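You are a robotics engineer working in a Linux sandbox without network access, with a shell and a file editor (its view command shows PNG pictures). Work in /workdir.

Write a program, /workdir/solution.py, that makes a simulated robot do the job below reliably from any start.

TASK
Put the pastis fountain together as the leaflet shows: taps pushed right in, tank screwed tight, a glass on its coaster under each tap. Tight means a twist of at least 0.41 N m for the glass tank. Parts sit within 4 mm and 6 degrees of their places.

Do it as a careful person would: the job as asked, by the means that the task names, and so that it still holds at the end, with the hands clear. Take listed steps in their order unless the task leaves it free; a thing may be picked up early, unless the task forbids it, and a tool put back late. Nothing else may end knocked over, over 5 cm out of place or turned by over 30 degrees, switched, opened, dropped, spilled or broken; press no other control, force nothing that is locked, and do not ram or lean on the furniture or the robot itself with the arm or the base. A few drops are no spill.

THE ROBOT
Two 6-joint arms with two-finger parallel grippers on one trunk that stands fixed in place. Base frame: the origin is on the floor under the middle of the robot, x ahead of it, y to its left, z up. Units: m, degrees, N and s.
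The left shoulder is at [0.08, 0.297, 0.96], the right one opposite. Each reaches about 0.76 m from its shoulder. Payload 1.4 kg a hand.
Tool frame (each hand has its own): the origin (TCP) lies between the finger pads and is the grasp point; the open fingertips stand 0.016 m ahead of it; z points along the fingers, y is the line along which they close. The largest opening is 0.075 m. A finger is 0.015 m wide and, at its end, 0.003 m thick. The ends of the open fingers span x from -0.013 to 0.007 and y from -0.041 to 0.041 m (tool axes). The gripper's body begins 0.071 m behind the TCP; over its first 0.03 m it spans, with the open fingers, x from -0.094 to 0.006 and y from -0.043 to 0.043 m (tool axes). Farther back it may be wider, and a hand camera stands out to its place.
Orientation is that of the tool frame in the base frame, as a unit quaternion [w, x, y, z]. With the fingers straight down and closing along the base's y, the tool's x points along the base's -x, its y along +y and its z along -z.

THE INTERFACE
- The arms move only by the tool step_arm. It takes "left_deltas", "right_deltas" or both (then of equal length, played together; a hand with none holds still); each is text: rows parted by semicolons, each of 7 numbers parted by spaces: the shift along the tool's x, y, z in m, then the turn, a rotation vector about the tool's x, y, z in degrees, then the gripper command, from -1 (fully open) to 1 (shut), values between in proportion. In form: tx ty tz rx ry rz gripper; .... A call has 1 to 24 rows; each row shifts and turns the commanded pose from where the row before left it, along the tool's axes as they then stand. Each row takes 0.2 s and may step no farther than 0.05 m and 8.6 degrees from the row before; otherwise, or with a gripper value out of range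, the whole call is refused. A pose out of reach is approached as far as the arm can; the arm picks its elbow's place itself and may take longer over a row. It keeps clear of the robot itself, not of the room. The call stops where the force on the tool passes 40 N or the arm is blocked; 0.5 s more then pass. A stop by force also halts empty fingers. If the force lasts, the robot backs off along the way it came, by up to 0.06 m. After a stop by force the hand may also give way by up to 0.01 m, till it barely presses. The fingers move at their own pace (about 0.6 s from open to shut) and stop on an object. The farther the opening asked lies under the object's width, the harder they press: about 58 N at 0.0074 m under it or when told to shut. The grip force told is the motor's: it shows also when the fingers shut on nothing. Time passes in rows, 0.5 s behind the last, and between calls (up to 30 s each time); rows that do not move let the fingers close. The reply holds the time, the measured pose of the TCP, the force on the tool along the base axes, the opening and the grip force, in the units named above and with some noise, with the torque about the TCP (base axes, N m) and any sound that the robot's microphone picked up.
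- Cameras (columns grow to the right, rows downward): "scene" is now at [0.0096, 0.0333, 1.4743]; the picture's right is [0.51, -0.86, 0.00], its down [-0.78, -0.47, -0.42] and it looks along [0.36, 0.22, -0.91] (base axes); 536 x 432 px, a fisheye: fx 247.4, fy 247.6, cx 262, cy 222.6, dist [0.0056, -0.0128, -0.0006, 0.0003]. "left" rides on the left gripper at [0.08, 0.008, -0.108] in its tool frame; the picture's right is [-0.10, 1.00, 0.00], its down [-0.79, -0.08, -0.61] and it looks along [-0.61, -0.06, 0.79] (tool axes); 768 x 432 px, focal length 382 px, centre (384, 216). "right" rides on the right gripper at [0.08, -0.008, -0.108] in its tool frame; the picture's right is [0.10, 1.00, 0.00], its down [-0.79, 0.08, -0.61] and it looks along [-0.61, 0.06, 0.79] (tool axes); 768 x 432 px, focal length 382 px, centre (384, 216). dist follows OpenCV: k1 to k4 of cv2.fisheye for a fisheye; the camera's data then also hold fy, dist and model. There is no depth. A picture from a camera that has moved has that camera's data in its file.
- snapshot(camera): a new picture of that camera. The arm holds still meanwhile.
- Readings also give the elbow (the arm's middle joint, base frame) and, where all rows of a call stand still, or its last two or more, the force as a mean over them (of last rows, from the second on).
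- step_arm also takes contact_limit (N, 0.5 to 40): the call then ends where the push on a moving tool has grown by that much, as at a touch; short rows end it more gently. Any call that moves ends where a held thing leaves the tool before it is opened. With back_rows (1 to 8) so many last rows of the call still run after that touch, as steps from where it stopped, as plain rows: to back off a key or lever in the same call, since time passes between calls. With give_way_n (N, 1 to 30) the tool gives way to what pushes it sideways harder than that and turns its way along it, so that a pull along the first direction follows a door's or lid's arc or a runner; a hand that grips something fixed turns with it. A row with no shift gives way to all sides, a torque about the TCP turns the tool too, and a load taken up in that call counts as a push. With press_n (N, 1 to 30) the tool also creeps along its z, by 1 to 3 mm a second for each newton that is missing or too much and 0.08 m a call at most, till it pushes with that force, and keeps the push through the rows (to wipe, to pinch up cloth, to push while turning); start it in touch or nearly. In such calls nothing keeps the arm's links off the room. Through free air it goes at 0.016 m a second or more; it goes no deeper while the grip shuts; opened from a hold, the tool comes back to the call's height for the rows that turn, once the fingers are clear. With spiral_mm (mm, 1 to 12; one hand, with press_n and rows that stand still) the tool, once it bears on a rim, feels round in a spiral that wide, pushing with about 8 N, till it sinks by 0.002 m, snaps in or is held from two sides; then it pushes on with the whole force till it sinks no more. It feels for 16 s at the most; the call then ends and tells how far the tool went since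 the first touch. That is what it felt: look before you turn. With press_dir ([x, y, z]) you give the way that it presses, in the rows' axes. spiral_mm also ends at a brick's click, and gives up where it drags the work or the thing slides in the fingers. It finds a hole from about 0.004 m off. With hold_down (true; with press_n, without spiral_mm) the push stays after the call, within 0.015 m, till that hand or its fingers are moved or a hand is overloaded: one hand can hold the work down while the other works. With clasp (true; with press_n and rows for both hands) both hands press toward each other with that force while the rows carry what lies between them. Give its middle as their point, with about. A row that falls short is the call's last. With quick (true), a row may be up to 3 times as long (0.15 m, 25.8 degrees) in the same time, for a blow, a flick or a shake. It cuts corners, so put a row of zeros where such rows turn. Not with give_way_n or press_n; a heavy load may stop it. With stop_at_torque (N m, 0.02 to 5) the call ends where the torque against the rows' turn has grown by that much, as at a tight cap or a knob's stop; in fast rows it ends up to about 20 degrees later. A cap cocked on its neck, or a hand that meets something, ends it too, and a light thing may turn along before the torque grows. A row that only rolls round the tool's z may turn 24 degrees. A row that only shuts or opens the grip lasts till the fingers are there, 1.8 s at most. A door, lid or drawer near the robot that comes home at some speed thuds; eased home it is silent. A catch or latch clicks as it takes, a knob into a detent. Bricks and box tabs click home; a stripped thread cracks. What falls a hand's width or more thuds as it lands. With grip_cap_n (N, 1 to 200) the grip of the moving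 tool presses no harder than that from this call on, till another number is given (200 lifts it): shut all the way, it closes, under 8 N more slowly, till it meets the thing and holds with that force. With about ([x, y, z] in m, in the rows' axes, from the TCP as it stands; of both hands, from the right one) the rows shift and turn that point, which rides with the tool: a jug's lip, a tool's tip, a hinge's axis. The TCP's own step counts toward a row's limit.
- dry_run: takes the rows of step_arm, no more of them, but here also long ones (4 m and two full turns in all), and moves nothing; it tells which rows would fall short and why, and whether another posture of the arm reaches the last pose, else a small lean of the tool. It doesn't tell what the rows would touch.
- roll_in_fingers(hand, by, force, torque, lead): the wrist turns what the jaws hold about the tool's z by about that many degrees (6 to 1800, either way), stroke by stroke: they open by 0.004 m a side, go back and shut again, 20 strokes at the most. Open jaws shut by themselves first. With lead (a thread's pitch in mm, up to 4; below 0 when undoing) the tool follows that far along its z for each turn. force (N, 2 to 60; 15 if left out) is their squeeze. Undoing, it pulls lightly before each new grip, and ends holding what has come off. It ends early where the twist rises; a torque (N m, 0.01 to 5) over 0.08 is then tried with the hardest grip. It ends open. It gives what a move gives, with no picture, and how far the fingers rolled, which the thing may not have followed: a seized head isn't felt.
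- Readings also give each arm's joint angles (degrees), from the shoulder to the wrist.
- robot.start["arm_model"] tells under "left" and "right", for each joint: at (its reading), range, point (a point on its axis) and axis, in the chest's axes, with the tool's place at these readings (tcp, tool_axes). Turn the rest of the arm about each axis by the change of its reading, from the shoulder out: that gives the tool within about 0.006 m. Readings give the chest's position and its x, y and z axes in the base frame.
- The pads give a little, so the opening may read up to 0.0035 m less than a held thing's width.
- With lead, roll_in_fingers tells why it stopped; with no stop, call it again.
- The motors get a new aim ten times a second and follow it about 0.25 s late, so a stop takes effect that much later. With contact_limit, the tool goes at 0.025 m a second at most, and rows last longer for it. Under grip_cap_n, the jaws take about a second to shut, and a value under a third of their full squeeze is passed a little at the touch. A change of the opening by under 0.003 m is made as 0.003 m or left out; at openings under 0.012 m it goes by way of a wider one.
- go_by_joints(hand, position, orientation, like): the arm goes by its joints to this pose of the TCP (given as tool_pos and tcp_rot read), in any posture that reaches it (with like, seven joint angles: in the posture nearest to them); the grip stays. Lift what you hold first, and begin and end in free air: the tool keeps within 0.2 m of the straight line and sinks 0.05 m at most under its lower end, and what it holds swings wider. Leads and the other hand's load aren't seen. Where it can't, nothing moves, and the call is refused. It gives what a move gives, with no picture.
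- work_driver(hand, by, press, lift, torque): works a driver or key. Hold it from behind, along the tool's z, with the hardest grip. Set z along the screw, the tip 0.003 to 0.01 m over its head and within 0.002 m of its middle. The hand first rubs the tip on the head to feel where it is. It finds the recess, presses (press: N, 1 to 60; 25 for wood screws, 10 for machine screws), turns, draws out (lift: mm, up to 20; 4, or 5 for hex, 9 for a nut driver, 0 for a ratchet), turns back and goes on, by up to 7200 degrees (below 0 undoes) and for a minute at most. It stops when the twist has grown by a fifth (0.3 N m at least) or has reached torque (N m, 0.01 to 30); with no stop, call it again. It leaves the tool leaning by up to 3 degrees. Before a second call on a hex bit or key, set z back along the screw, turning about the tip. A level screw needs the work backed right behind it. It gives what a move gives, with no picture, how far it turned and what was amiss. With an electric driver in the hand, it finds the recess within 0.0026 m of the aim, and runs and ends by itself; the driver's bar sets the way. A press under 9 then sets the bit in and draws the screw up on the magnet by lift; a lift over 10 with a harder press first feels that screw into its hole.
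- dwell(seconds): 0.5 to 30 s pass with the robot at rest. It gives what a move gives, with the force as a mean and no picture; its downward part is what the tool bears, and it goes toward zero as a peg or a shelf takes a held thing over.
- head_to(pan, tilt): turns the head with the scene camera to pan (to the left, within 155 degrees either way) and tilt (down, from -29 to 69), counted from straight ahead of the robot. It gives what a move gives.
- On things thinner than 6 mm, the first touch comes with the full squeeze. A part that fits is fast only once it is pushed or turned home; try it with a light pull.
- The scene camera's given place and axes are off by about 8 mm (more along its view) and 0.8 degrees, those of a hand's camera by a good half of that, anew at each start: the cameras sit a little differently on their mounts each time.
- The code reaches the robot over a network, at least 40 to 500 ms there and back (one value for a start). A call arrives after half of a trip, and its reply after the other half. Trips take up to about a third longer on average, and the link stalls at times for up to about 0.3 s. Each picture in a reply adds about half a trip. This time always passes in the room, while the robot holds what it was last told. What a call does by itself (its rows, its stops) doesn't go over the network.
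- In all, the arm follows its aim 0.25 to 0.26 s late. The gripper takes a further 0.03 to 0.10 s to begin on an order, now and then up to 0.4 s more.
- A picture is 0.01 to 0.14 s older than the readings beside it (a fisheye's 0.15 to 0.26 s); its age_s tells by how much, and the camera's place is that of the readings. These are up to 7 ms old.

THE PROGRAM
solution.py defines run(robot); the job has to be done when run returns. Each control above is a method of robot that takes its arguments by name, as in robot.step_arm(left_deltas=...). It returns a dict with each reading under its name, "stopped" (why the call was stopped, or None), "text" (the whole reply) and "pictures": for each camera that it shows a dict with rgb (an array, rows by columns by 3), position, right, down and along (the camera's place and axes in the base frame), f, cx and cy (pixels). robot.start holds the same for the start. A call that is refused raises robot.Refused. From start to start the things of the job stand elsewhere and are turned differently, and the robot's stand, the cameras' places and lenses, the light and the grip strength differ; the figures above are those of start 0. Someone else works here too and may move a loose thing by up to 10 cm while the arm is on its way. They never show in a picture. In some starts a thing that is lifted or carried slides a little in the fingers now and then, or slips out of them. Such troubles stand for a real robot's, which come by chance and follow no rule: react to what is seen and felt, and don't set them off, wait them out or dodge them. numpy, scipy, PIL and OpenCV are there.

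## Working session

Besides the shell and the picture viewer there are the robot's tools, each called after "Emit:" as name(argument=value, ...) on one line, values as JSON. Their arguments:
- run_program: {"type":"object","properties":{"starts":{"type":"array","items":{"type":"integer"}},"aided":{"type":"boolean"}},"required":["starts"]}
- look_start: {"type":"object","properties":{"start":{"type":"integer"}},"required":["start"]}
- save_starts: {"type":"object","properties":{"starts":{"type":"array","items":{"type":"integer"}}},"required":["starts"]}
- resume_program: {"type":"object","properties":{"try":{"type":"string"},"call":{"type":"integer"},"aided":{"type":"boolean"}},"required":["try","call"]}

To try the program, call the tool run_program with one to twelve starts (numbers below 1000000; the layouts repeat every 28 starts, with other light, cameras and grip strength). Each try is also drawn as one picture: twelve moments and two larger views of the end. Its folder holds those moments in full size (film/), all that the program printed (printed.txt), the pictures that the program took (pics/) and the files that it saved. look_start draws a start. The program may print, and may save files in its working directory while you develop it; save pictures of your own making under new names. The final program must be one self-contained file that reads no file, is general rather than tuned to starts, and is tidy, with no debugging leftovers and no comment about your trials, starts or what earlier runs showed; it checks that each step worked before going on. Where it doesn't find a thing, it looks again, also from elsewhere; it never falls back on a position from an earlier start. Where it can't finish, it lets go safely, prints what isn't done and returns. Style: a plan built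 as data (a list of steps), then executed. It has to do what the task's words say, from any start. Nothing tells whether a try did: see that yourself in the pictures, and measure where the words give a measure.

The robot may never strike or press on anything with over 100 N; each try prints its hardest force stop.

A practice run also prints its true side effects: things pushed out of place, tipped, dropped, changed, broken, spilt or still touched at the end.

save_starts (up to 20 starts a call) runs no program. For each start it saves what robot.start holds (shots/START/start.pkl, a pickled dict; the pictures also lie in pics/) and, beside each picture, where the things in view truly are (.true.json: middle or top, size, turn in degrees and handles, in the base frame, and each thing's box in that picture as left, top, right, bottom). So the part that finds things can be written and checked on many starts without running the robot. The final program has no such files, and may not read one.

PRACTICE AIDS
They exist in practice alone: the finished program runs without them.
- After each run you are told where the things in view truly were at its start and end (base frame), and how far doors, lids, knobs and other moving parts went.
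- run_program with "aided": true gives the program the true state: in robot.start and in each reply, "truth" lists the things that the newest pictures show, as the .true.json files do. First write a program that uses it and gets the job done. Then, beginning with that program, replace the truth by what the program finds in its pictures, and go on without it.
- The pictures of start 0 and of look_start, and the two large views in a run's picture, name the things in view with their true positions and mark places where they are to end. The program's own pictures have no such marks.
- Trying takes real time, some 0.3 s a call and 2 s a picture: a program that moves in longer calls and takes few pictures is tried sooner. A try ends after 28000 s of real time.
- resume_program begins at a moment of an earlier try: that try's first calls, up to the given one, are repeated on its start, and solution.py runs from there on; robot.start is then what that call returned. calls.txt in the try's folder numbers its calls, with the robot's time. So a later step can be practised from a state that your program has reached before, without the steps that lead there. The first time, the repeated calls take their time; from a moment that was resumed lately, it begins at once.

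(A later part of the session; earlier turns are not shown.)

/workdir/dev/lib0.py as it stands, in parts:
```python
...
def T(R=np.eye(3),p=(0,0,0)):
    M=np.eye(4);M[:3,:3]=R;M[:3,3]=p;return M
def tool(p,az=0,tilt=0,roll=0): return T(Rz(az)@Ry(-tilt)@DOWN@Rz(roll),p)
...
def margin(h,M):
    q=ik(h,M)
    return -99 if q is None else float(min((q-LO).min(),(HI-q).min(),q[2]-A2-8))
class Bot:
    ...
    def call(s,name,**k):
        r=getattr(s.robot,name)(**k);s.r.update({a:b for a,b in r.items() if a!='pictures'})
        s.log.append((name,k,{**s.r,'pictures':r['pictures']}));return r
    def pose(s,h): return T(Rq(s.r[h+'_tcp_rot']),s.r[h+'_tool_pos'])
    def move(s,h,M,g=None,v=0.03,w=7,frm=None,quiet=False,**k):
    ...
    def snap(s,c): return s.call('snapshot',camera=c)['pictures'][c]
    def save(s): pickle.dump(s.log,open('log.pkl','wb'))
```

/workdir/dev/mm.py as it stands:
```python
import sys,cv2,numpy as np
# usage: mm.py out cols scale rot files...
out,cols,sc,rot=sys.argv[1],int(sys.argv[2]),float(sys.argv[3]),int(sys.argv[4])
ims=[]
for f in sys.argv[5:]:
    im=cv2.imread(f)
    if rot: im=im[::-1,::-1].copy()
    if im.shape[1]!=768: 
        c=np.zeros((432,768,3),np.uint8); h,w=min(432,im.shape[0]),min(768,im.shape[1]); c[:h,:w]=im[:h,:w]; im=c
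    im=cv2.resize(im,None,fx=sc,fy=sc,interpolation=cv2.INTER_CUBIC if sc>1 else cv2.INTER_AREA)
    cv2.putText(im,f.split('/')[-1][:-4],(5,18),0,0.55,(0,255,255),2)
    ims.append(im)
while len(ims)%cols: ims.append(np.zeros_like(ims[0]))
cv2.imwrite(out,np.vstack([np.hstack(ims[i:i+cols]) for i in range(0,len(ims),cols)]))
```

View /workdir/dev/a.png

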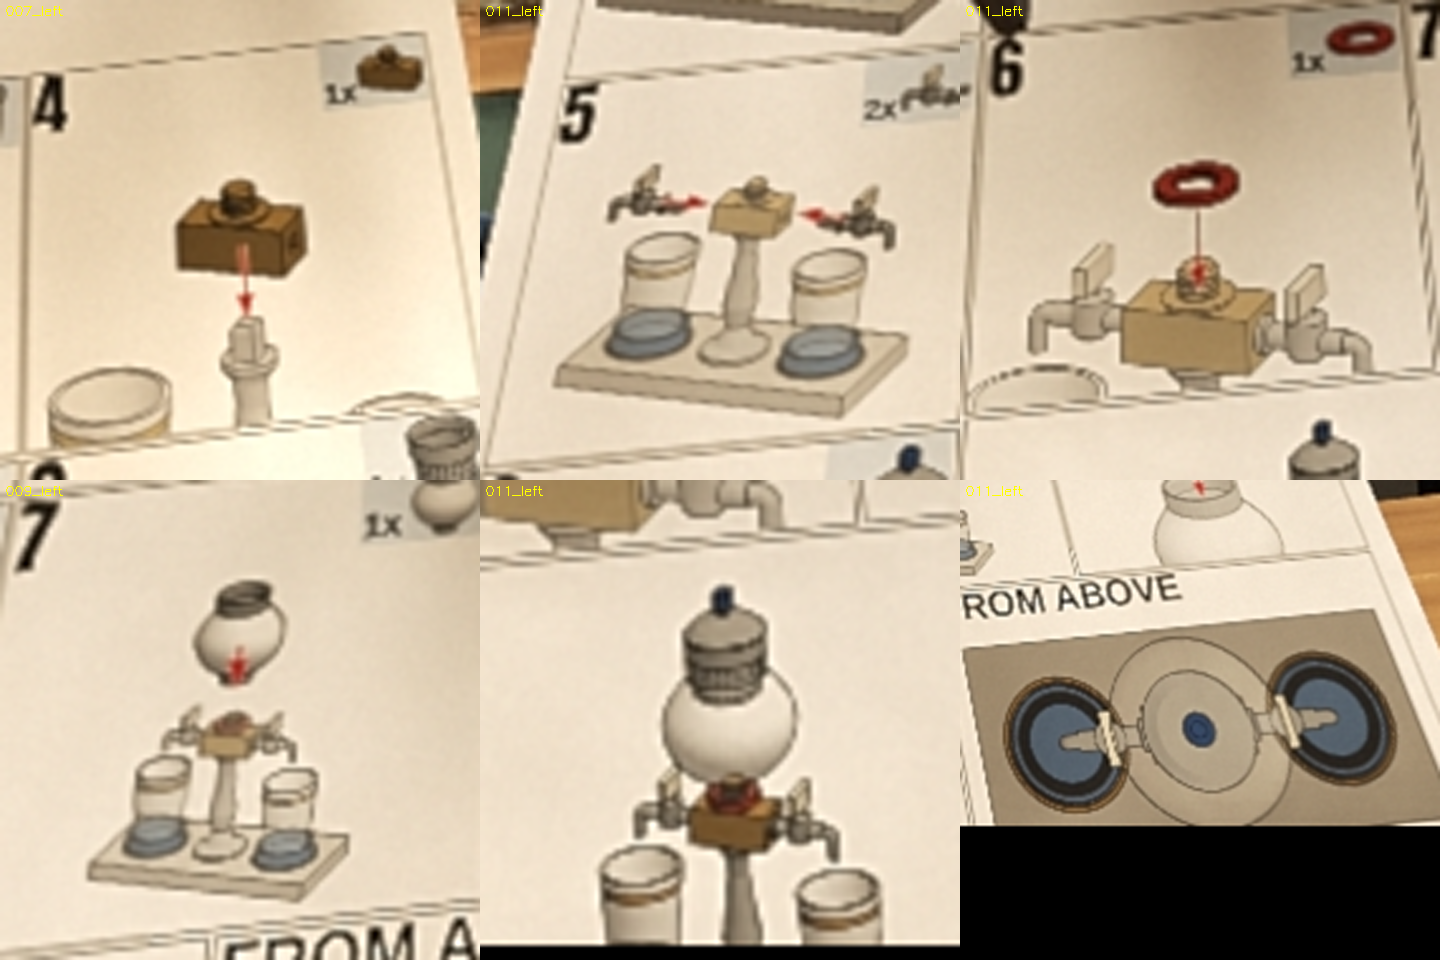

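```bash
cd /workdir; cat >> dev/lib0.py <<'E'
def cam_in_tool(h):
    s=1 if h=='left' else -1
    R=np.array([[-.10*s,1,0],[-.79,-.08*s,-.61],[-.61,-.06*s,.79]]).T
    U,_,V=np.linalg.svd(R);return T(U@V,[.08,.008*s,-.108])
def view(h,target,az,tilt,dist,roll=0,v=-0.15):
    """tool pose that sees target at picture row offset v (tan), dist from camera"""
    M=tool([0,0,0],az,tilt,roll);C=M@cam_in_tool(h)
    d=C[:3,:3]@np.array([0,v,1]);d/=np.linalg.norm(d)
    M[:3,3]=np.array(target)-d*dist-C[:3,3];return M
E
cat > solution.py <<'E'
import sys;sys.path.insert(0,'/workdir/dev')
from lib0 import *
def run(robot):
    b=Bot(robot)
    try: go(b)
    finally: b.save()
def shot(b,h,M,via=0):
    if margin(h,M)<0: print('skip',M[:3,3],margin(h,M));return
    if via:
        P=b.pose(h);P[2,3]=max(P[2,3],via);b.move(h,P,quiet=True);P=M.copy();P[2,3]=max(P[2,3],via);b.move(h,P,quiet=True)
    b.move(h,M);b.snap(h);print('   cam z',(M@cam_in_tool(h))[2,3],'tcp z',M[2,3])
def go(b):
    for k in range(8):
        b.call('step_arm',left_deltas='0.001 0 0 0 0 0 -1');print(b.r['left_tool_pos'],b.r['left_force'])
    for k in range(8):
        b.call('step_arm',left_deltas='-0.001 0 0 0 0 0 -1');print(b.r['left_tool_pos'],b.r['left_force'])
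    for k in range(6):
        b.call('step_arm',left_deltas='0 0 0.001 0 0 0 -1');print(b.r['left_tool_pos'],b.r['left_force'])
    for k in range(6):
        b.call('step_arm',left_deltas='0 0 -0.001 0 0 0 -1');print(b.r['left_tool_pos'],b.r['left_force'])
    h='right';tap=[0.402,-0.26,0.77]
    shot(b,h,view(h,tap,0,0,.16),via=.9)
    shot(b,h,view(h,tap,0,-20,.16))
    shot(b,h,view(h,tap,0,30,.17,v=-.3))
    shot(b,h,view(h,tap,0,45,.17,v=-.38))
    shot(b,h,view(h,tap,90,0,.16),via=.88)
    shot(b,h,view(h,tap,70,30,.17,v=-.3))
    shot(b,h,view(h,tap,-80,0,.16),via=.92)
    shot(b,h,view(h,tap,-50,20,.17,v=-.3))
    shot(b,h,view(h,[.542,-.383,.77],-10,10,.17),via=.88)
    shot(b,h,view(h,[.542,-.383,.77],-10,40,.18,v=-.35))
    shot(b,h,view(h,[.425,-.178,.77],20,0,.16),via=.88)
    shot(b,h,view(h,[.425,-.178,.77],20,40,.18,v=-.35))
    F=[.502,.025,.8]
    for az,tilt,d in [(35,0,.28),(35,20,.27),(80,0,.27),(0,10,.27),(-20,-5,.28),(35,-15,.3)]:
        shot(b,h,view(h,F,az,tilt,d,v=-.25),via=.95)
    shot(b,h,view(h,[.502,.025,.87],35,35,.18,v=-.2),via=.95)
    b.move(h,tool([.3,-.4,.97]))
    h='left';blk=[.462,.462,.765]
    shot(b,h,view(h,blk,20,0,.16),via=.95)
    shot(b,h,view(h,blk,20,-20,.17))
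    shot(b,h,view(h,blk,15,40,.18,v=-.35))
    shot(b,h,view(h,blk,-75,0,.17),via=.92)
    shot(b,h,view(h,blk,-45,30,.18,v=-.35))
    shot(b,h,view(h,[.402,.385,.755],10,0,.16),via=.92)
    shot(b,h,view(h,[.402,.385,.755],10,42,.18,v=-.38))
    shot(b,h,view(h,[.507,.335,.79],0,45,.22,v=-.25),via=.9)
    shot(b,h,view(h,[.507,.335,.79],0,0,.24,v=-.25),via=.92)
    shot(b,h,view(h,[.544,.202,.78],-10,40,.2,v=-.3),via=.92)
    shot(b,h,view(h,[.38,.102,.75],-30,0,.17),via=.92)
    for az,tilt,d in [(-35,0,.28),(-35,20,.27),(-80,0,.27),(0,10,.27),(20,-5,.28),(-35,-15,.3)]:
        shot(b,h,view(h,F,az,tilt,d,v=-.25),via=.95)
    shot(b,h,view(h,[.502,.025,.87],-35,35,.18,v=-.2),via=.95)
    shot(b,h,view(h,[.502,.025,.87],-35,0,.17,v=-.2),via=.95)
    # the hands seen by each other
    b.move('left',tool([.36,.16,.97],-20,20))
    b.move('right',tool([.36,-.02,.97],0,20))
    shot(b,'left',tool([.36,.2,.99],-90,35))
    b.move('right',tool([.36,-.02,.97],90,0));b.snap('left')
    b.call('head_to',pan=0,tilt=62);b.snap('scene')
E
```

```text
(no output)
```

Emit:
run_program(starts=[23], aided=true)

```text
start 23: the program ran to its end; ended at 135 s after 125 calls; force stops 0; side effects: none; picture: runs/005_start23/film.png
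truly, at the start (base frame, m): fountain foot middle [0.502, 0.025, 0.811], turned -90.0 degrees; blue coaster middle [0.38, 0.102, 0.749], turned -75.0 degrees; blue coaster middle [0.345, -0.056, 0.747], turned 171.0 degrees; pastis glass middle [0.544, 0.202, 0.779], turned 41.0 degrees; pastis glass middle [0.502, -0.157, 0.779], turned -90.0 degrees; tap block middle [0.462, 0.462, 0.762], turned -78.0 degrees; little tap middle [0.402, -0.26, 0.771], turned -90.0 degrees; little tap middle [0.482, -0.26, 0.771], turned -90.0 degrees; rubber seal middle [0.402, 0.385, 0.754], turned -90.0 degrees; ice sieve middle [0.542, -0.383, 0.763], turned -36.0 degrees; fountain lid middle [0.425, -0.178, 0.763], turned 73.0 degrees; glass tank middle [0.507, 0.335, 0.792], turned -90.0 degrees; yellow parts board middle [0.517, 0.025, 0.749], turned -90.0 degrees
truly, at the end (base frame, m): fountain foot middle [0.502, 0.025, 0.811], turned -90.0 degrees; blue coaster middle [0.38, 0.102, 0.749], turned -75.0 degrees; blue coaster middle [0.345, -0.056, 0.747], turned 171.0 degrees; pastis glass middle [0.544, 0.202, 0.779], turned 41.0 degrees; pastis glass middle [0.502, -0.157, 0.779], turned -90.0 degrees; tap block middle [0.462, 0.462, 0.762], turned -78.0 degrees; little tap middle [0.402, -0.26, 0.771], turned -90.0 degrees; little tap middle [0.482, -0.26, 0.771], turned -90.0 degrees; rubber seal middle [0.402, 0.385, 0.754], turned -90.0 degrees; fountain lid middle [0.425, -0.178, 0.763], turned 73.0 degrees; glass tank middle [0.507, 0.335, 0.792], turned -90.0 degrees; yellow parts board middle [0.517, 0.025, 0.749], turned -90.0 degrees
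] None m48
   cam z 0.8595459051465044 tcp z 0.828236114064578
80 move left [0.4615 0.4643 0.8055] err [-0.2212  2.368   3.9148] [ 0.04 -0.32 -0.21] F [-3.1, -1.0, 0.6] None m27
   cam z 0.9134851767166132 tcp z 0.8054851767166132
82 move left [0.4524 0.4681 0.8312] err [ -1.0464  -3.7662 -11.3591] [ 0.11  1.63 -1.22] F [1.7, 0.7, -0.7] None m46
   cam z 0.8846898790636314 tcp z 0.831159135454912
86 move left [0.4045 0.3851 0.7868] err [3.1096 0.8039 6.7492] [ 0.04 -0.46  0.21] F [-0.5, 2.2, 4.3] None m45
   cam z 0.8947507545568125 tcp z 0.7867507545568125
88 move left [0.3807 0.3783 0.8215] err [-1.5777 -1.676  -9.4125] [ 0.06  1.39 -0.23] F [4.7, 1.1, -0.8] None m26
   cam z 0.8482417107431948 tcp z 0.8215125181003449
92 move left [0.4354 0.3356 0.8507] err [7.8427 0.3562 7.4452] [ 0.09 -0.69 -0.21] F [1.1, 0.9, 1.6] None m36
   cam z 0.8704537701096806 tcp z 0.8506547802364572
96 move left [0.4913 0.3364 0.9019] err [-3.0513 -1.1295 -0.871 ] [ 0.    0.8  -0.23] F [-8.3, 0.3, -1.3] None m8
   cam z 1.0098710337731083 tcp z 0.9018710337731083
100 move left [0.5006 0.2086 0.846 ] err [ 2.4132 -1.5385  9.237 ] [-0.28 -1.36  0.05] F [2.8, -0.1, 1.3] None m59
   cam z 0.8772728058862507 tcp z 0.8459630148043242
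104 move left [0.378  0.1033 0.7905] err [ 2.8875 -1.4104  3.9148] [-0.17 -0.19  0.09] F [-1.4, 1.0, 1.1] None m41
   cam z 0.8984851767166132 tcp z 0.7904851767166132
skip [0.4777 0.0456 0.9485] -99
108 move left [0.4431 0.0694 0.9215] err [-0.818  -1.7137  2.9291] [-0.1  -0.02 -0.01] F [6.0, -3.7, 2.3] None m37
   cam z 0.9955961072324763 tcp z 0.9214709156536517
skip [0.4998 0.0527 0.9394] -99
112 move left [0.4505 0.0276 0.9324] err [ 0.1949 -1.1082 -1.7247] [-0.09  0.13 -0.24] F [-0.5, -0.2, 0.9] None m6
   cam z 1.0248921268503317 tcp z 0.9324247437383677
skip [0.4835 0.0214 0.9507] -99
skip [0.5081 0.0253 0.9714] -99
116 move left [0.4772 0.0422 0.9139] err [-0.5894  0.8134 -2.1149] [0.16 0.44 0.1 ] F [5.1, -2.9, 0.5] None m60
   cam z 0.9564972280072476 tcp z 0.9139149221321201
skip [0.5057 0.0217 0.9143] -99
118 move left [0.36 0.16 0.97] err [ 5.2 -1.6  4.3] [-0.72 -1.21 -1.04] F [1.5, -0.9, -0.3] None m35
119 move right [ 0.36 -0.02  0.97] err [-1.  -3.1 -0.4] [0.15 0.42 0.49] F [-3.4, -5.6, -3.7] None m23
120 move left [0.36 0.2  0.99] err [-7.4  5.  -1.4] [0.59 0.29 0.93] F [-4.0, -2.0, -2.0] None m17
   cam z 1.0325823058751273 tcp z 0.99
122 move right [ 0.36 -0.02  0.97] err [8.2 4.8 1. ] [ 1.78 -2.11 -1.13] F [2.1, 1.4, 1.1] None m-0
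```

```bash
cd /workdir/runs/005_start23; head -28 printed.txt; ls pics/*.png | tr '\n' ' '; ls -la log.pkl; cd /workdir; python3 dev/mm.py dev/a.png 2 1 1 $(ls runs/005_start23/pics/*right.png | sed -n 2,9p)
```

```text
[0.2849, 0.428, 0.9679] [0.7, -0.4, -0.3]
[0.2847, 0.428, 0.9677] [1.7, 1.2, 0.9]
[0.2833, 0.4278, 0.967] [2.2, 0.8, 0.9]
[0.2832, 0.4278, 0.9671] [2.5, 0.7, 0.3]
[0.2821, 0.4273, 0.9672] [2.8, 1.1, 0.6]
[0.2813, 0.427, 0.9674] [2.2, 1.1, 1.4]
[0.2805, 0.4265, 0.9674] [2.0, 0.3, 0.9]
[0.2785, 0.4265, 0.9666] [2.9, -0.3, 1.0]
[0.2785, 0.4265, 0.9667] [1.4, -0.2, 0.4]
[0.2785, 0.4265, 0.9667] [0.3, -0.9, 0.0]
[0.2786, 0.4265, 0.9668] [-1.7, -0.5, -1.2]
[0.2787, 0.4265, 0.9667] [-0.7, -1.1, 0.0]
[0.2789, 0.4264, 0.9668] [-1.9, -0.5, -1.8]
[0.2801, 0.4272, 0.9675] [-2.8, -1.7, -2.1]
[0.2814, 0.4273, 0.9673] [-2.4, -1.8, -1.3]
[0.2826, 0.4277, 0.9683] [-2.3, -0.9, -0.5]
[0.2826, 0.4278, 0.9683] [-2.3, -0.6, -1.1]
[0.2829, 0.4279, 0.9682] [-1.1, -1.0, 0.4]
[0.2838, 0.4283, 0.9676] [-0.5, 0.2, -0.3]
[0.2838, 0.4282, 0.9677] [-1.1, -1.8, 0.3]
[0.2845, 0.4286, 0.967] [0.0, 0.3, 1.7]
[0.2843, 0.429, 0.9666] [0.1, 0.1, 1.5]
[0.2845, 0.4285, 0.9666] [1.0, -0.1, 0.7]
[0.2845, 0.4283, 0.9666] [-0.1, -0.7, 1.3]
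[0.2844, 0.4284, 0.9666] [-1.1, -0.9, 0.8]
[0.2842, 0.4285, 0.9667] [-1.7, -1.4, -0.6]
[0.2842, 0.4286, 0.9667] [-1.3, -0.4, 0.5]
[0.2843, 0.4278, 0.9674] [-2.6, 0.0, -2.1]
pics/000_left.png pics/000_right.png pics/000_scene.png pics/036_right.png pics/039_right.png pics/041_right.png pics/043_right.png pics/048_right.png pics/050_right.png pics/055_right.png pics/057_right.png pics/062_right.png pics/064_right.png pics/069_right.png pics/071_right.png pics/076_right.png pics/080_right.png pics/086_left.png pics/089_left.png pics/094_left.png pics/096_left.png pics/101_left.png pics/103_left.png pics/108_left.png pics/113_left.png pics/117_left.png pics/122_left.png pics/127_left.png pics/131_left.png pics/136_left.png pics/141_left.png pics/143_left.png pics/145_scene.png -rw-r--r-- 1 agent agent 32679091 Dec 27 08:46 log.pkl
```

View /workdir/dev/a.png

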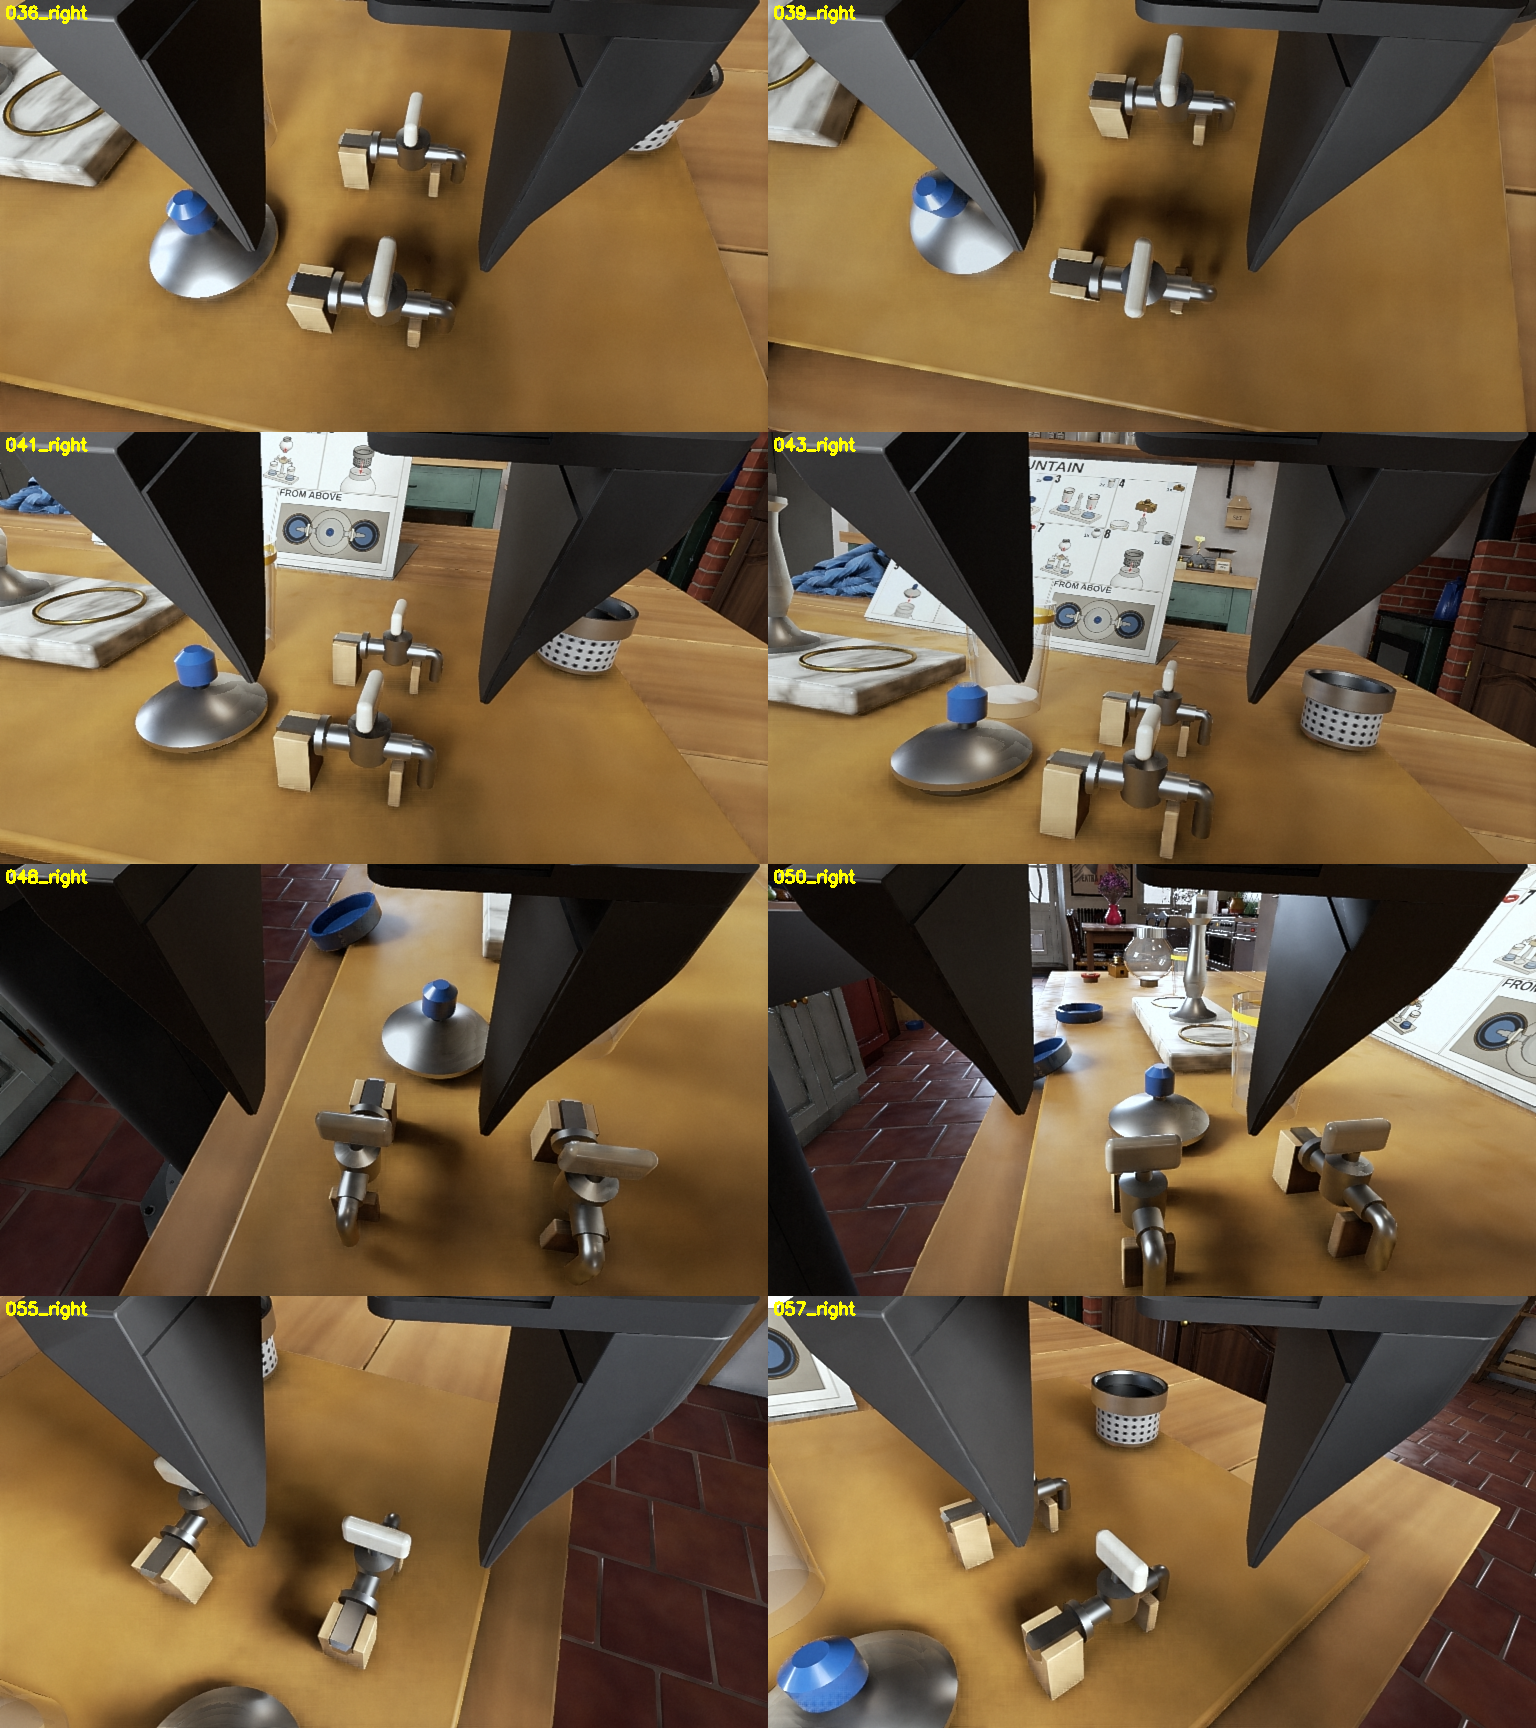

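```bash
cd /workdir; P=runs/005_start23/pics; python3 dev/mm.py dev/a.png 2 1 1 $P/086_left.png $P/089_left.png $P/094_left.png $P/096_left.png $P/101_left.png $P/103_left.png $P/108_left.png $P/113_left.png;  python3 dev/mm.py dev/b.png 2 1 1 $P/117_left.png $P/122_left.png $P/127_left.png $P/136_left.png $P/141_left.png $P/143_left.png
```

```text
(no output)
```

View /workdir/dev/a.png

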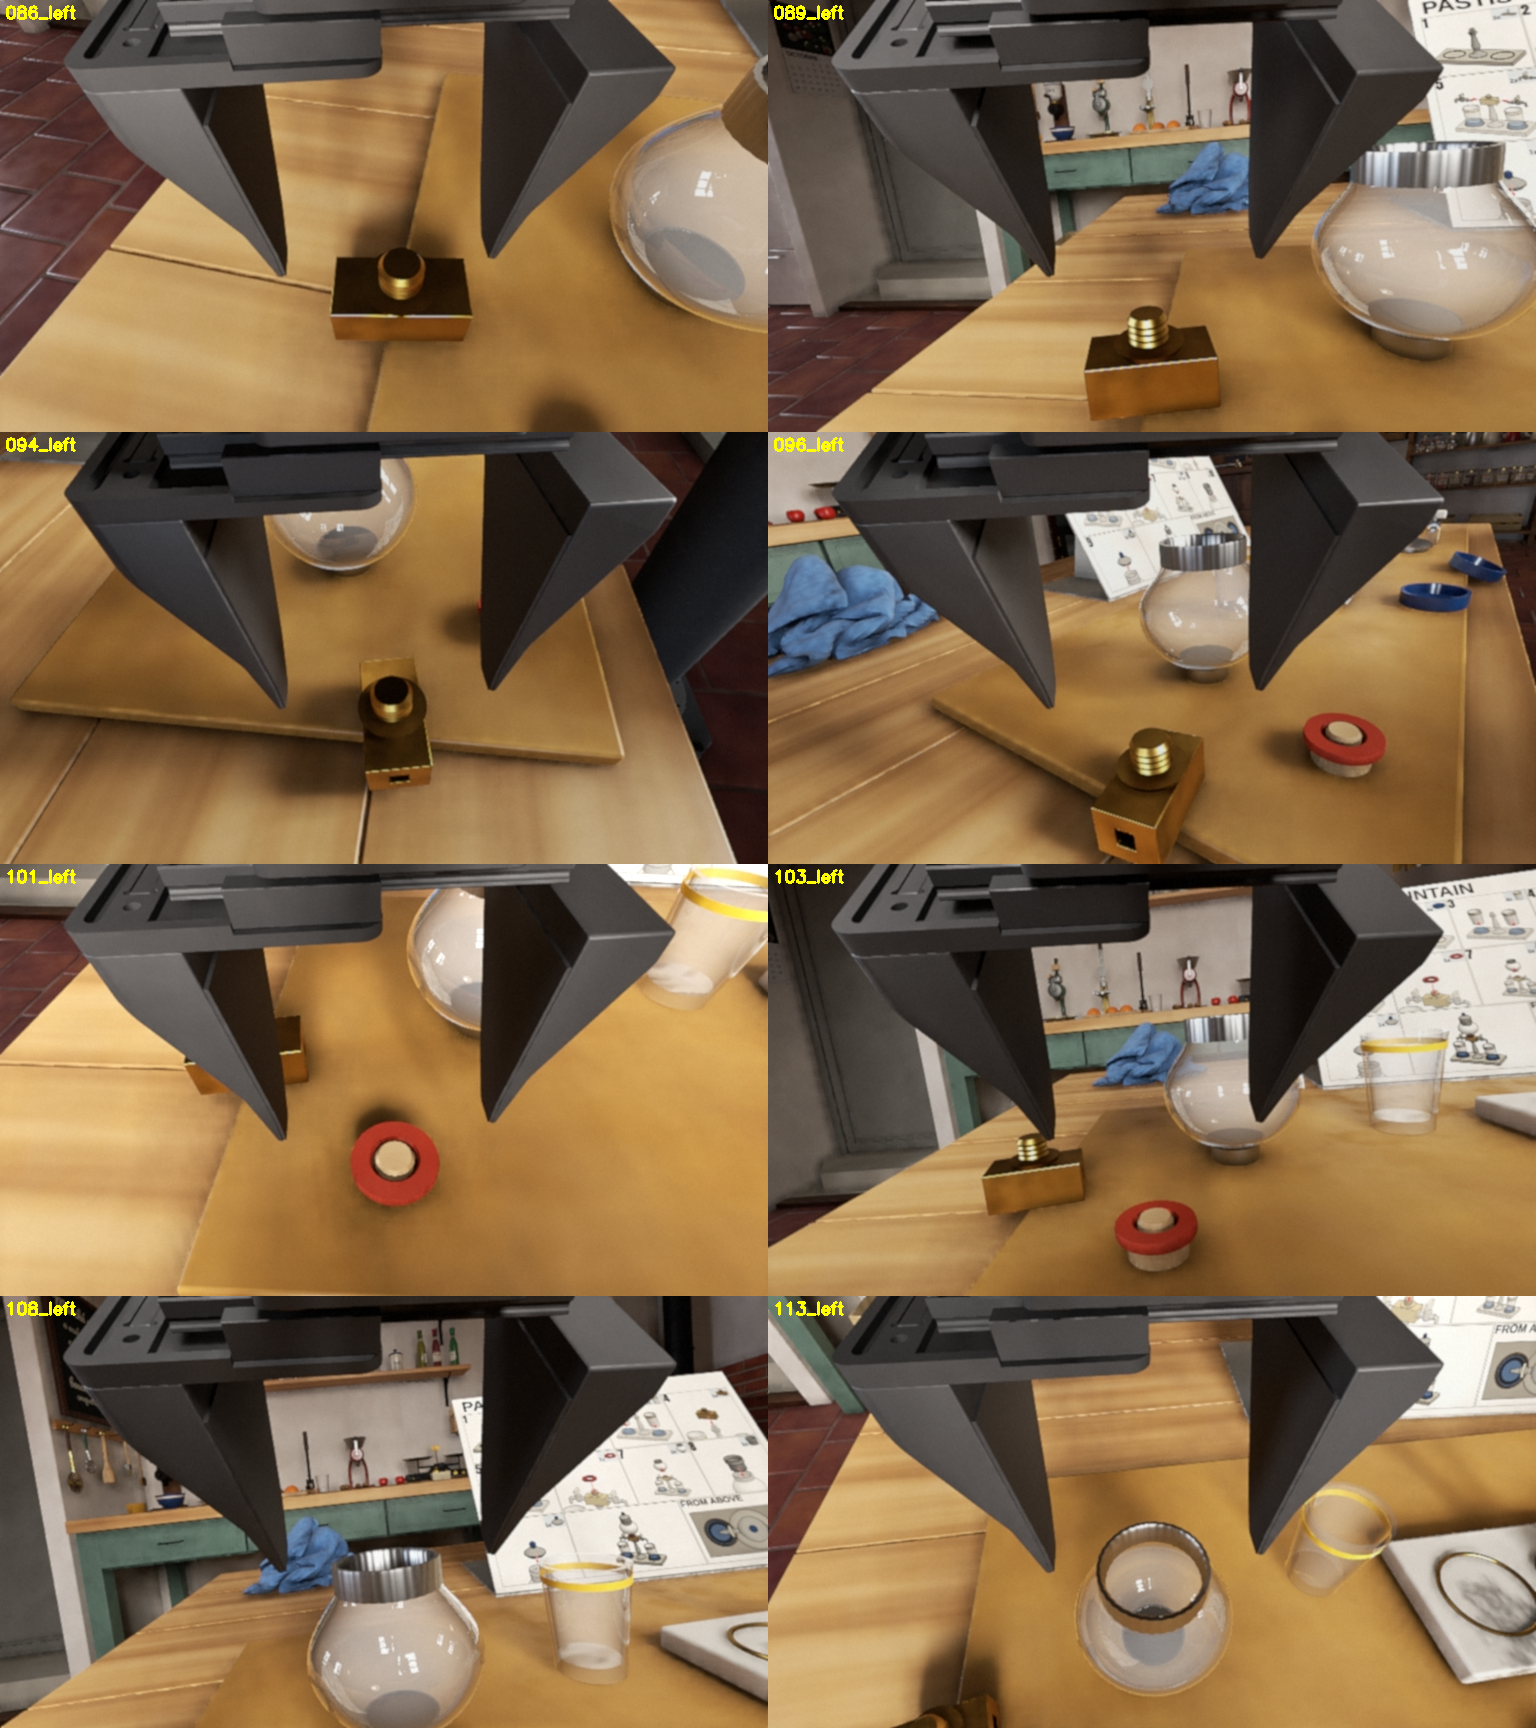

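View /workdir/dev/b.png

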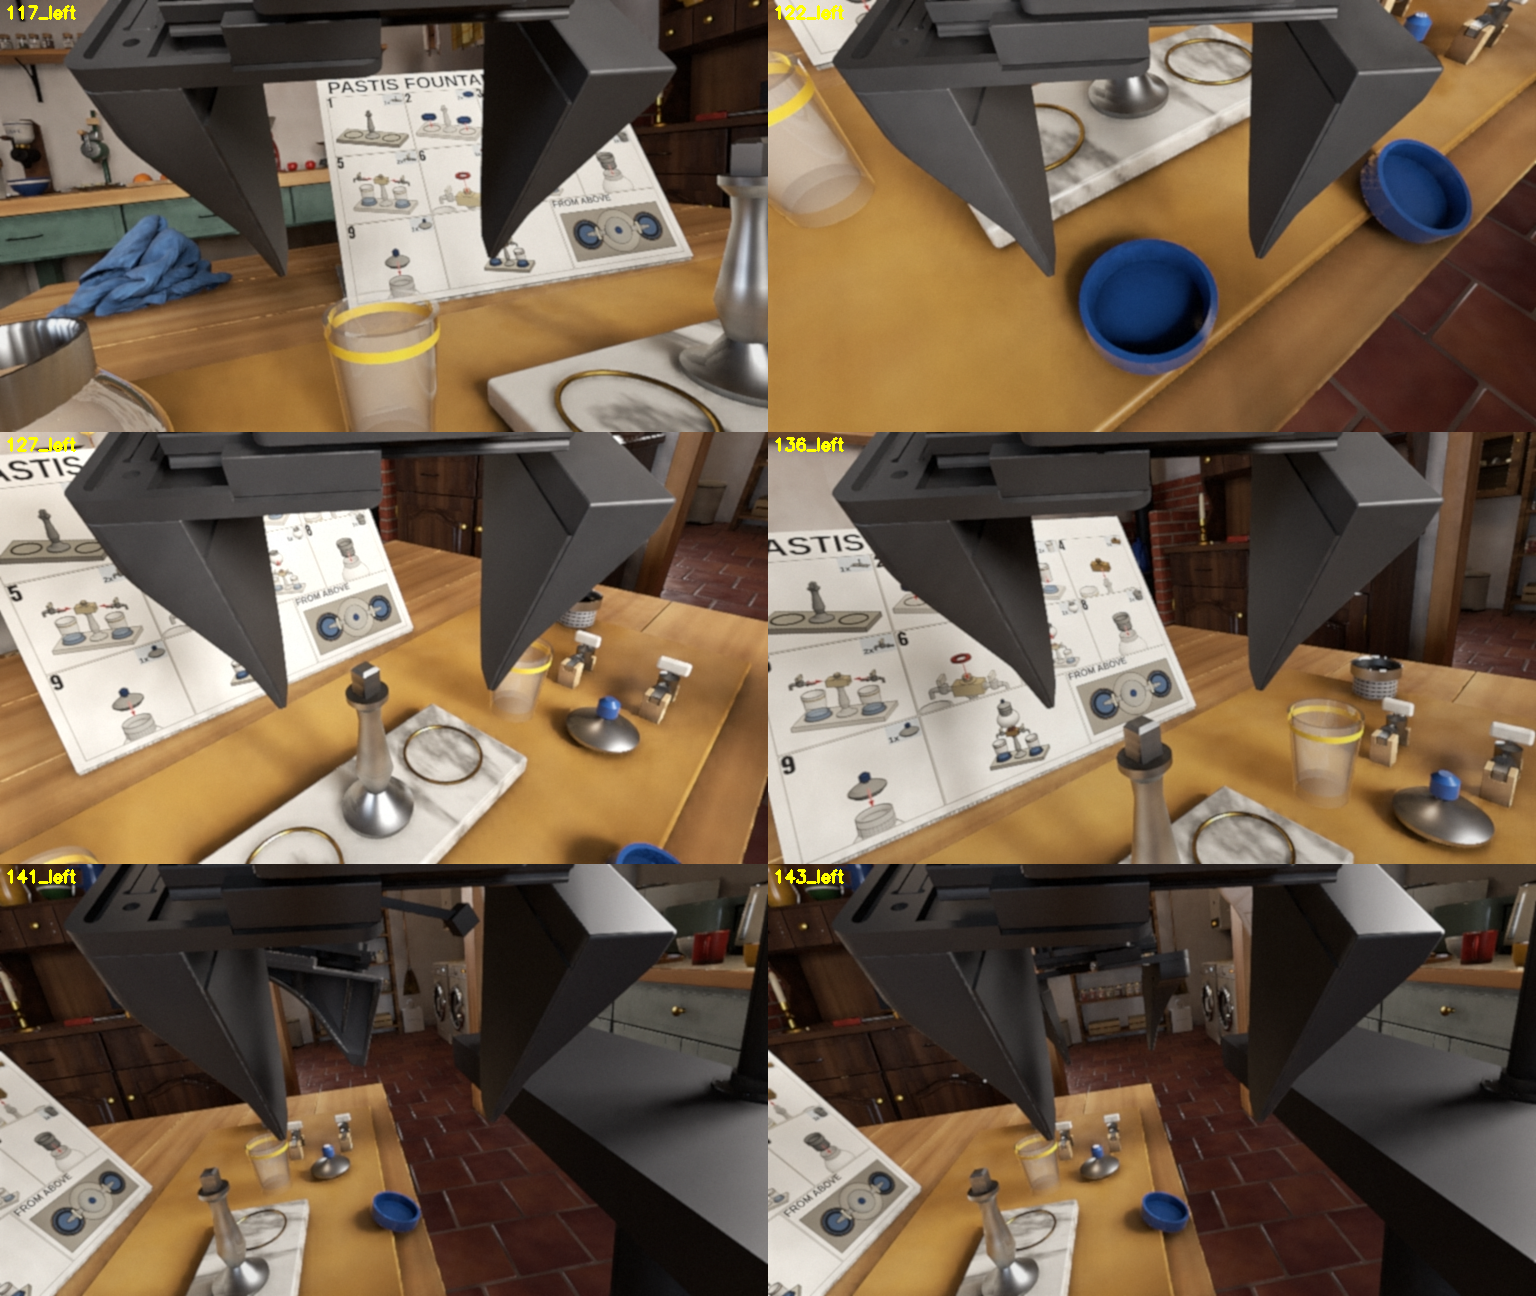

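```bash
cd /workdir; cat > solution.py <<'E'
import sys;sys.path.insert(0,'/workdir/dev')
from lib0 import *
def run(robot):
    b=Bot(robot)
    try: go(b)
    finally: b.save()
def go(b):
    rng=np.random.default_rng(1)
    b.call('head_to',pan=0,tilt=62)
    b.move('right',tool([.25,-.47,.97],-40),frm=b.cmd['right']);b.cmd['right']=tool([.25,-.47,.97],-40)
    for h,s in(('left',1),('right',-1)):
        c=np.array([.35,.3*s,.97,0,10,0]);n=0
        while n<36:
            d=c+rng.normal(size=6)*[.07,.12,.03,25,12,12]
            M=tool(d[:3],*d[3:])
            if not(.3<d[0]<.6 and -.1<d[1]*s<.5 and .92<d[2]<1.03 and -8<d[4]<45 and abs(d[5])<35 and abs(d[3]+30*s)<65) or margin(h,M)<4: continue
            if (M@cam_in_tool(h))[2,3]<.95 or (M@cam_in_tool(h))[0,3]<.22: continue
            c=d;n+=1
            b.move(h,M,frm=b.cmd[h],quiet=True);b.cmd[h]=M;b.snap(h)
        M=tool([.25,.47*s,.97],40*s);b.move(h,M,frm=b.cmd[h]);b.cmd[h]=M
    b.snap('scene')
E
```

```text
(no output)
```

Emit:
run_program(starts=[1,7], aided=true)

```text
start 1: the program ran to its end; ended at 205 s after 149 calls; force stops 0; side effects: none; picture: runs/006_start1/film.png
truly, at the start (base frame, m): fountain foot middle [0.534, 0.138, 0.811], turned -90.0 degrees; blue coaster middle [0.427, 0.35, 0.749], turned -94.0 degrees; blue coaster middle [0.42, -0.009, 0.749], turned -2.0 degrees; pastis glass middle [0.532, 0.351, 0.779], turned 49.0 degrees; pastis glass middle [0.533, -0.044, 0.779], turned -90.0 degrees; tap block middle [0.44, 0.448, 0.762], turned -171.0 degrees; little tap middle [0.433, -0.146, 0.771], turned -90.0 degrees; little tap middle [0.513, -0.147, 0.771], turned -90.0 degrees; rubber seal middle [0.437, 0.499, 0.754], turned -90.0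 degrees; ice sieve middle [0.523, -0.322, 0.757], turned 73.0 degrees; fountain lid middle [0.426, -0.281, 0.763], turned -66.0 degrees; glass tank middle [0.573, 0.5, 0.792], turned 126.0 degrees; yellow parts board middle [0.549, 0.138, 0.749], turned -90.0 degrees
truly, at the end (base frame, m): fountain foot middle [0.534, 0.138, 0.811], turned -90.0 degrees; blue coaster middle [0.427, 0.35, 0.749], turned -94.0 degrees; blue coaster middle [0.42, -0.009, 0.749], turned -2.0 degrees; pastis glass middle [0.532, 0.351, 0.779], turned 49.0 degrees; pastis glass middle [0.533, -0.044, 0.779], turned -90.0 degrees; tap block middle [0.44, 0.448, 0.762], turned -171.0 degrees; little tap middle [0.433, -0.146, 0.771], turned -90.0 degrees; little tap middle [0.513, -0.147, 0.771], turned -90.0 degrees; rubber seal middle [0.437, 0.499, 0.754], turned -90.0 degrees; ice sieve middle [0.523, -0.322, 0.757], turned 73.0 degrees; fountain lid middle [0.426, -0.281, 0.763], turned -66.0 degrees; glass tank middle [0.573, 0.5, 0.792], turned 126.0 degrees
2 move right [ 0.25 -0.47  0.97] err [-3.3  4.4 -0.4] [ 0.1   0.94 -0.24] F [0.0, 0.9, -0.4] None m15
75 move left [0.25 0.47 0.97] err [ 1.4 -0.4 -2.4] [-0.17 -0.55 -0.48] F [-1.0, 0.5, -0.1] None m15
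148 move right [ 0.25 -0.47  0.97] err [-0.2  1.9 -2.8] [ 0.35 -0.37  0.74] F [-2.6, 0.9, -1.7] None m15

start 7: the program ran to its end; ended at 141 s after 149 calls; force stops 0; side effects: none; picture: runs/006_start7/film.png
truly, at the start (base frame, m): fountain foot middle [0.499, 0.202, 0.811], turned 110.0 degrees; blue coaster middle [0.311, 0.34, 0.749], turned 12.0 degrees; blue coaster middle [0.31, 0.016, 0.749], turned -160.0 degrees; pastis glass middle [0.482, 0.389, 0.779], turned -178.0 degrees; pastis glass middle [0.49, -0.028, 0.779], turned -4.0 degrees; tap block middle [0.328, 0.249, 0.762], turned -2.0 degrees; little tap middle [0.352, -0.11, 0.771], turned -90.0 degrees; little tap middle [0.432, -0.11, 0.771], turned -90.0 degrees; rubber seal middle [0.352, 0.535, 0.754], turned -90.0 degrees; ice sieve middle [0.436, -0.258, 0.763], turned -19.0 degrees; fountain lid middle [0.334, -0.277, 0.759], turned -146.0 degrees; glass tank middle [0.481, 0.501, 0.792], turned 153.0 degrees; yellow parts board middle [0.467, 0.175, 0.749], turned -90.0 degrees
truly, at the end (base frame, m): fountain foot middle [0.499, 0.202, 0.811], turned 110.0 degrees; blue coaster middle [0.311, 0.34, 0.749], turned 12.0 degrees; blue coaster middle [0.31, 0.016, 0.749], turned -160.0 degrees; pastis glass middle [0.482, 0.389, 0.779], turned -178.0 degrees; pastis glass middle [0.49, -0.028, 0.779], turned -4.0 degrees; tap block middle [0.328, 0.249, 0.762], turned -2.0 degrees; little tap middle [0.352, -0.11, 0.771], turned -90.0 degrees; little tap middle [0.432, -0.11, 0.771], turned -90.0 degrees; rubber seal middle [0.352, 0.535, 0.754], turned -90.0 degrees; ice sieve middle [0.436, -0.258, 0.763], turned -19.0 degrees; fountain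 lid middle [0.334, -0.277, 0.759], turned -146.0 degrees; glass tank middle [0.481, 0.501, 0.792], turned 153.0 degrees; yellow parts board middle [0.467, 0.175, 0.749], turned -90.0 degrees
2 move right [ 0.25 -0.47  0.97] err [-3.7  2.5 -1.4] [-0.54  0.2   0.12] F [-1.3, 2.0, 0.3] None m15
75 move left [0.25 0.47 0.97] err [ 2.  -1.  -2.1] [-0.02 -0.62 -0.85] F [-1.7, -2.1, -2.0] None m15
148 move right [ 0.25 -0.47  0.97] err [-0.9  1.9 -1.4] [-0.06 -0.83  0.85] F [-1.5, 2.4, -0.8] None m15
```

```bash
ls /workdir/runs
```

```text
002_start1
004_start0
005_start23
006_start1
006_start7
```

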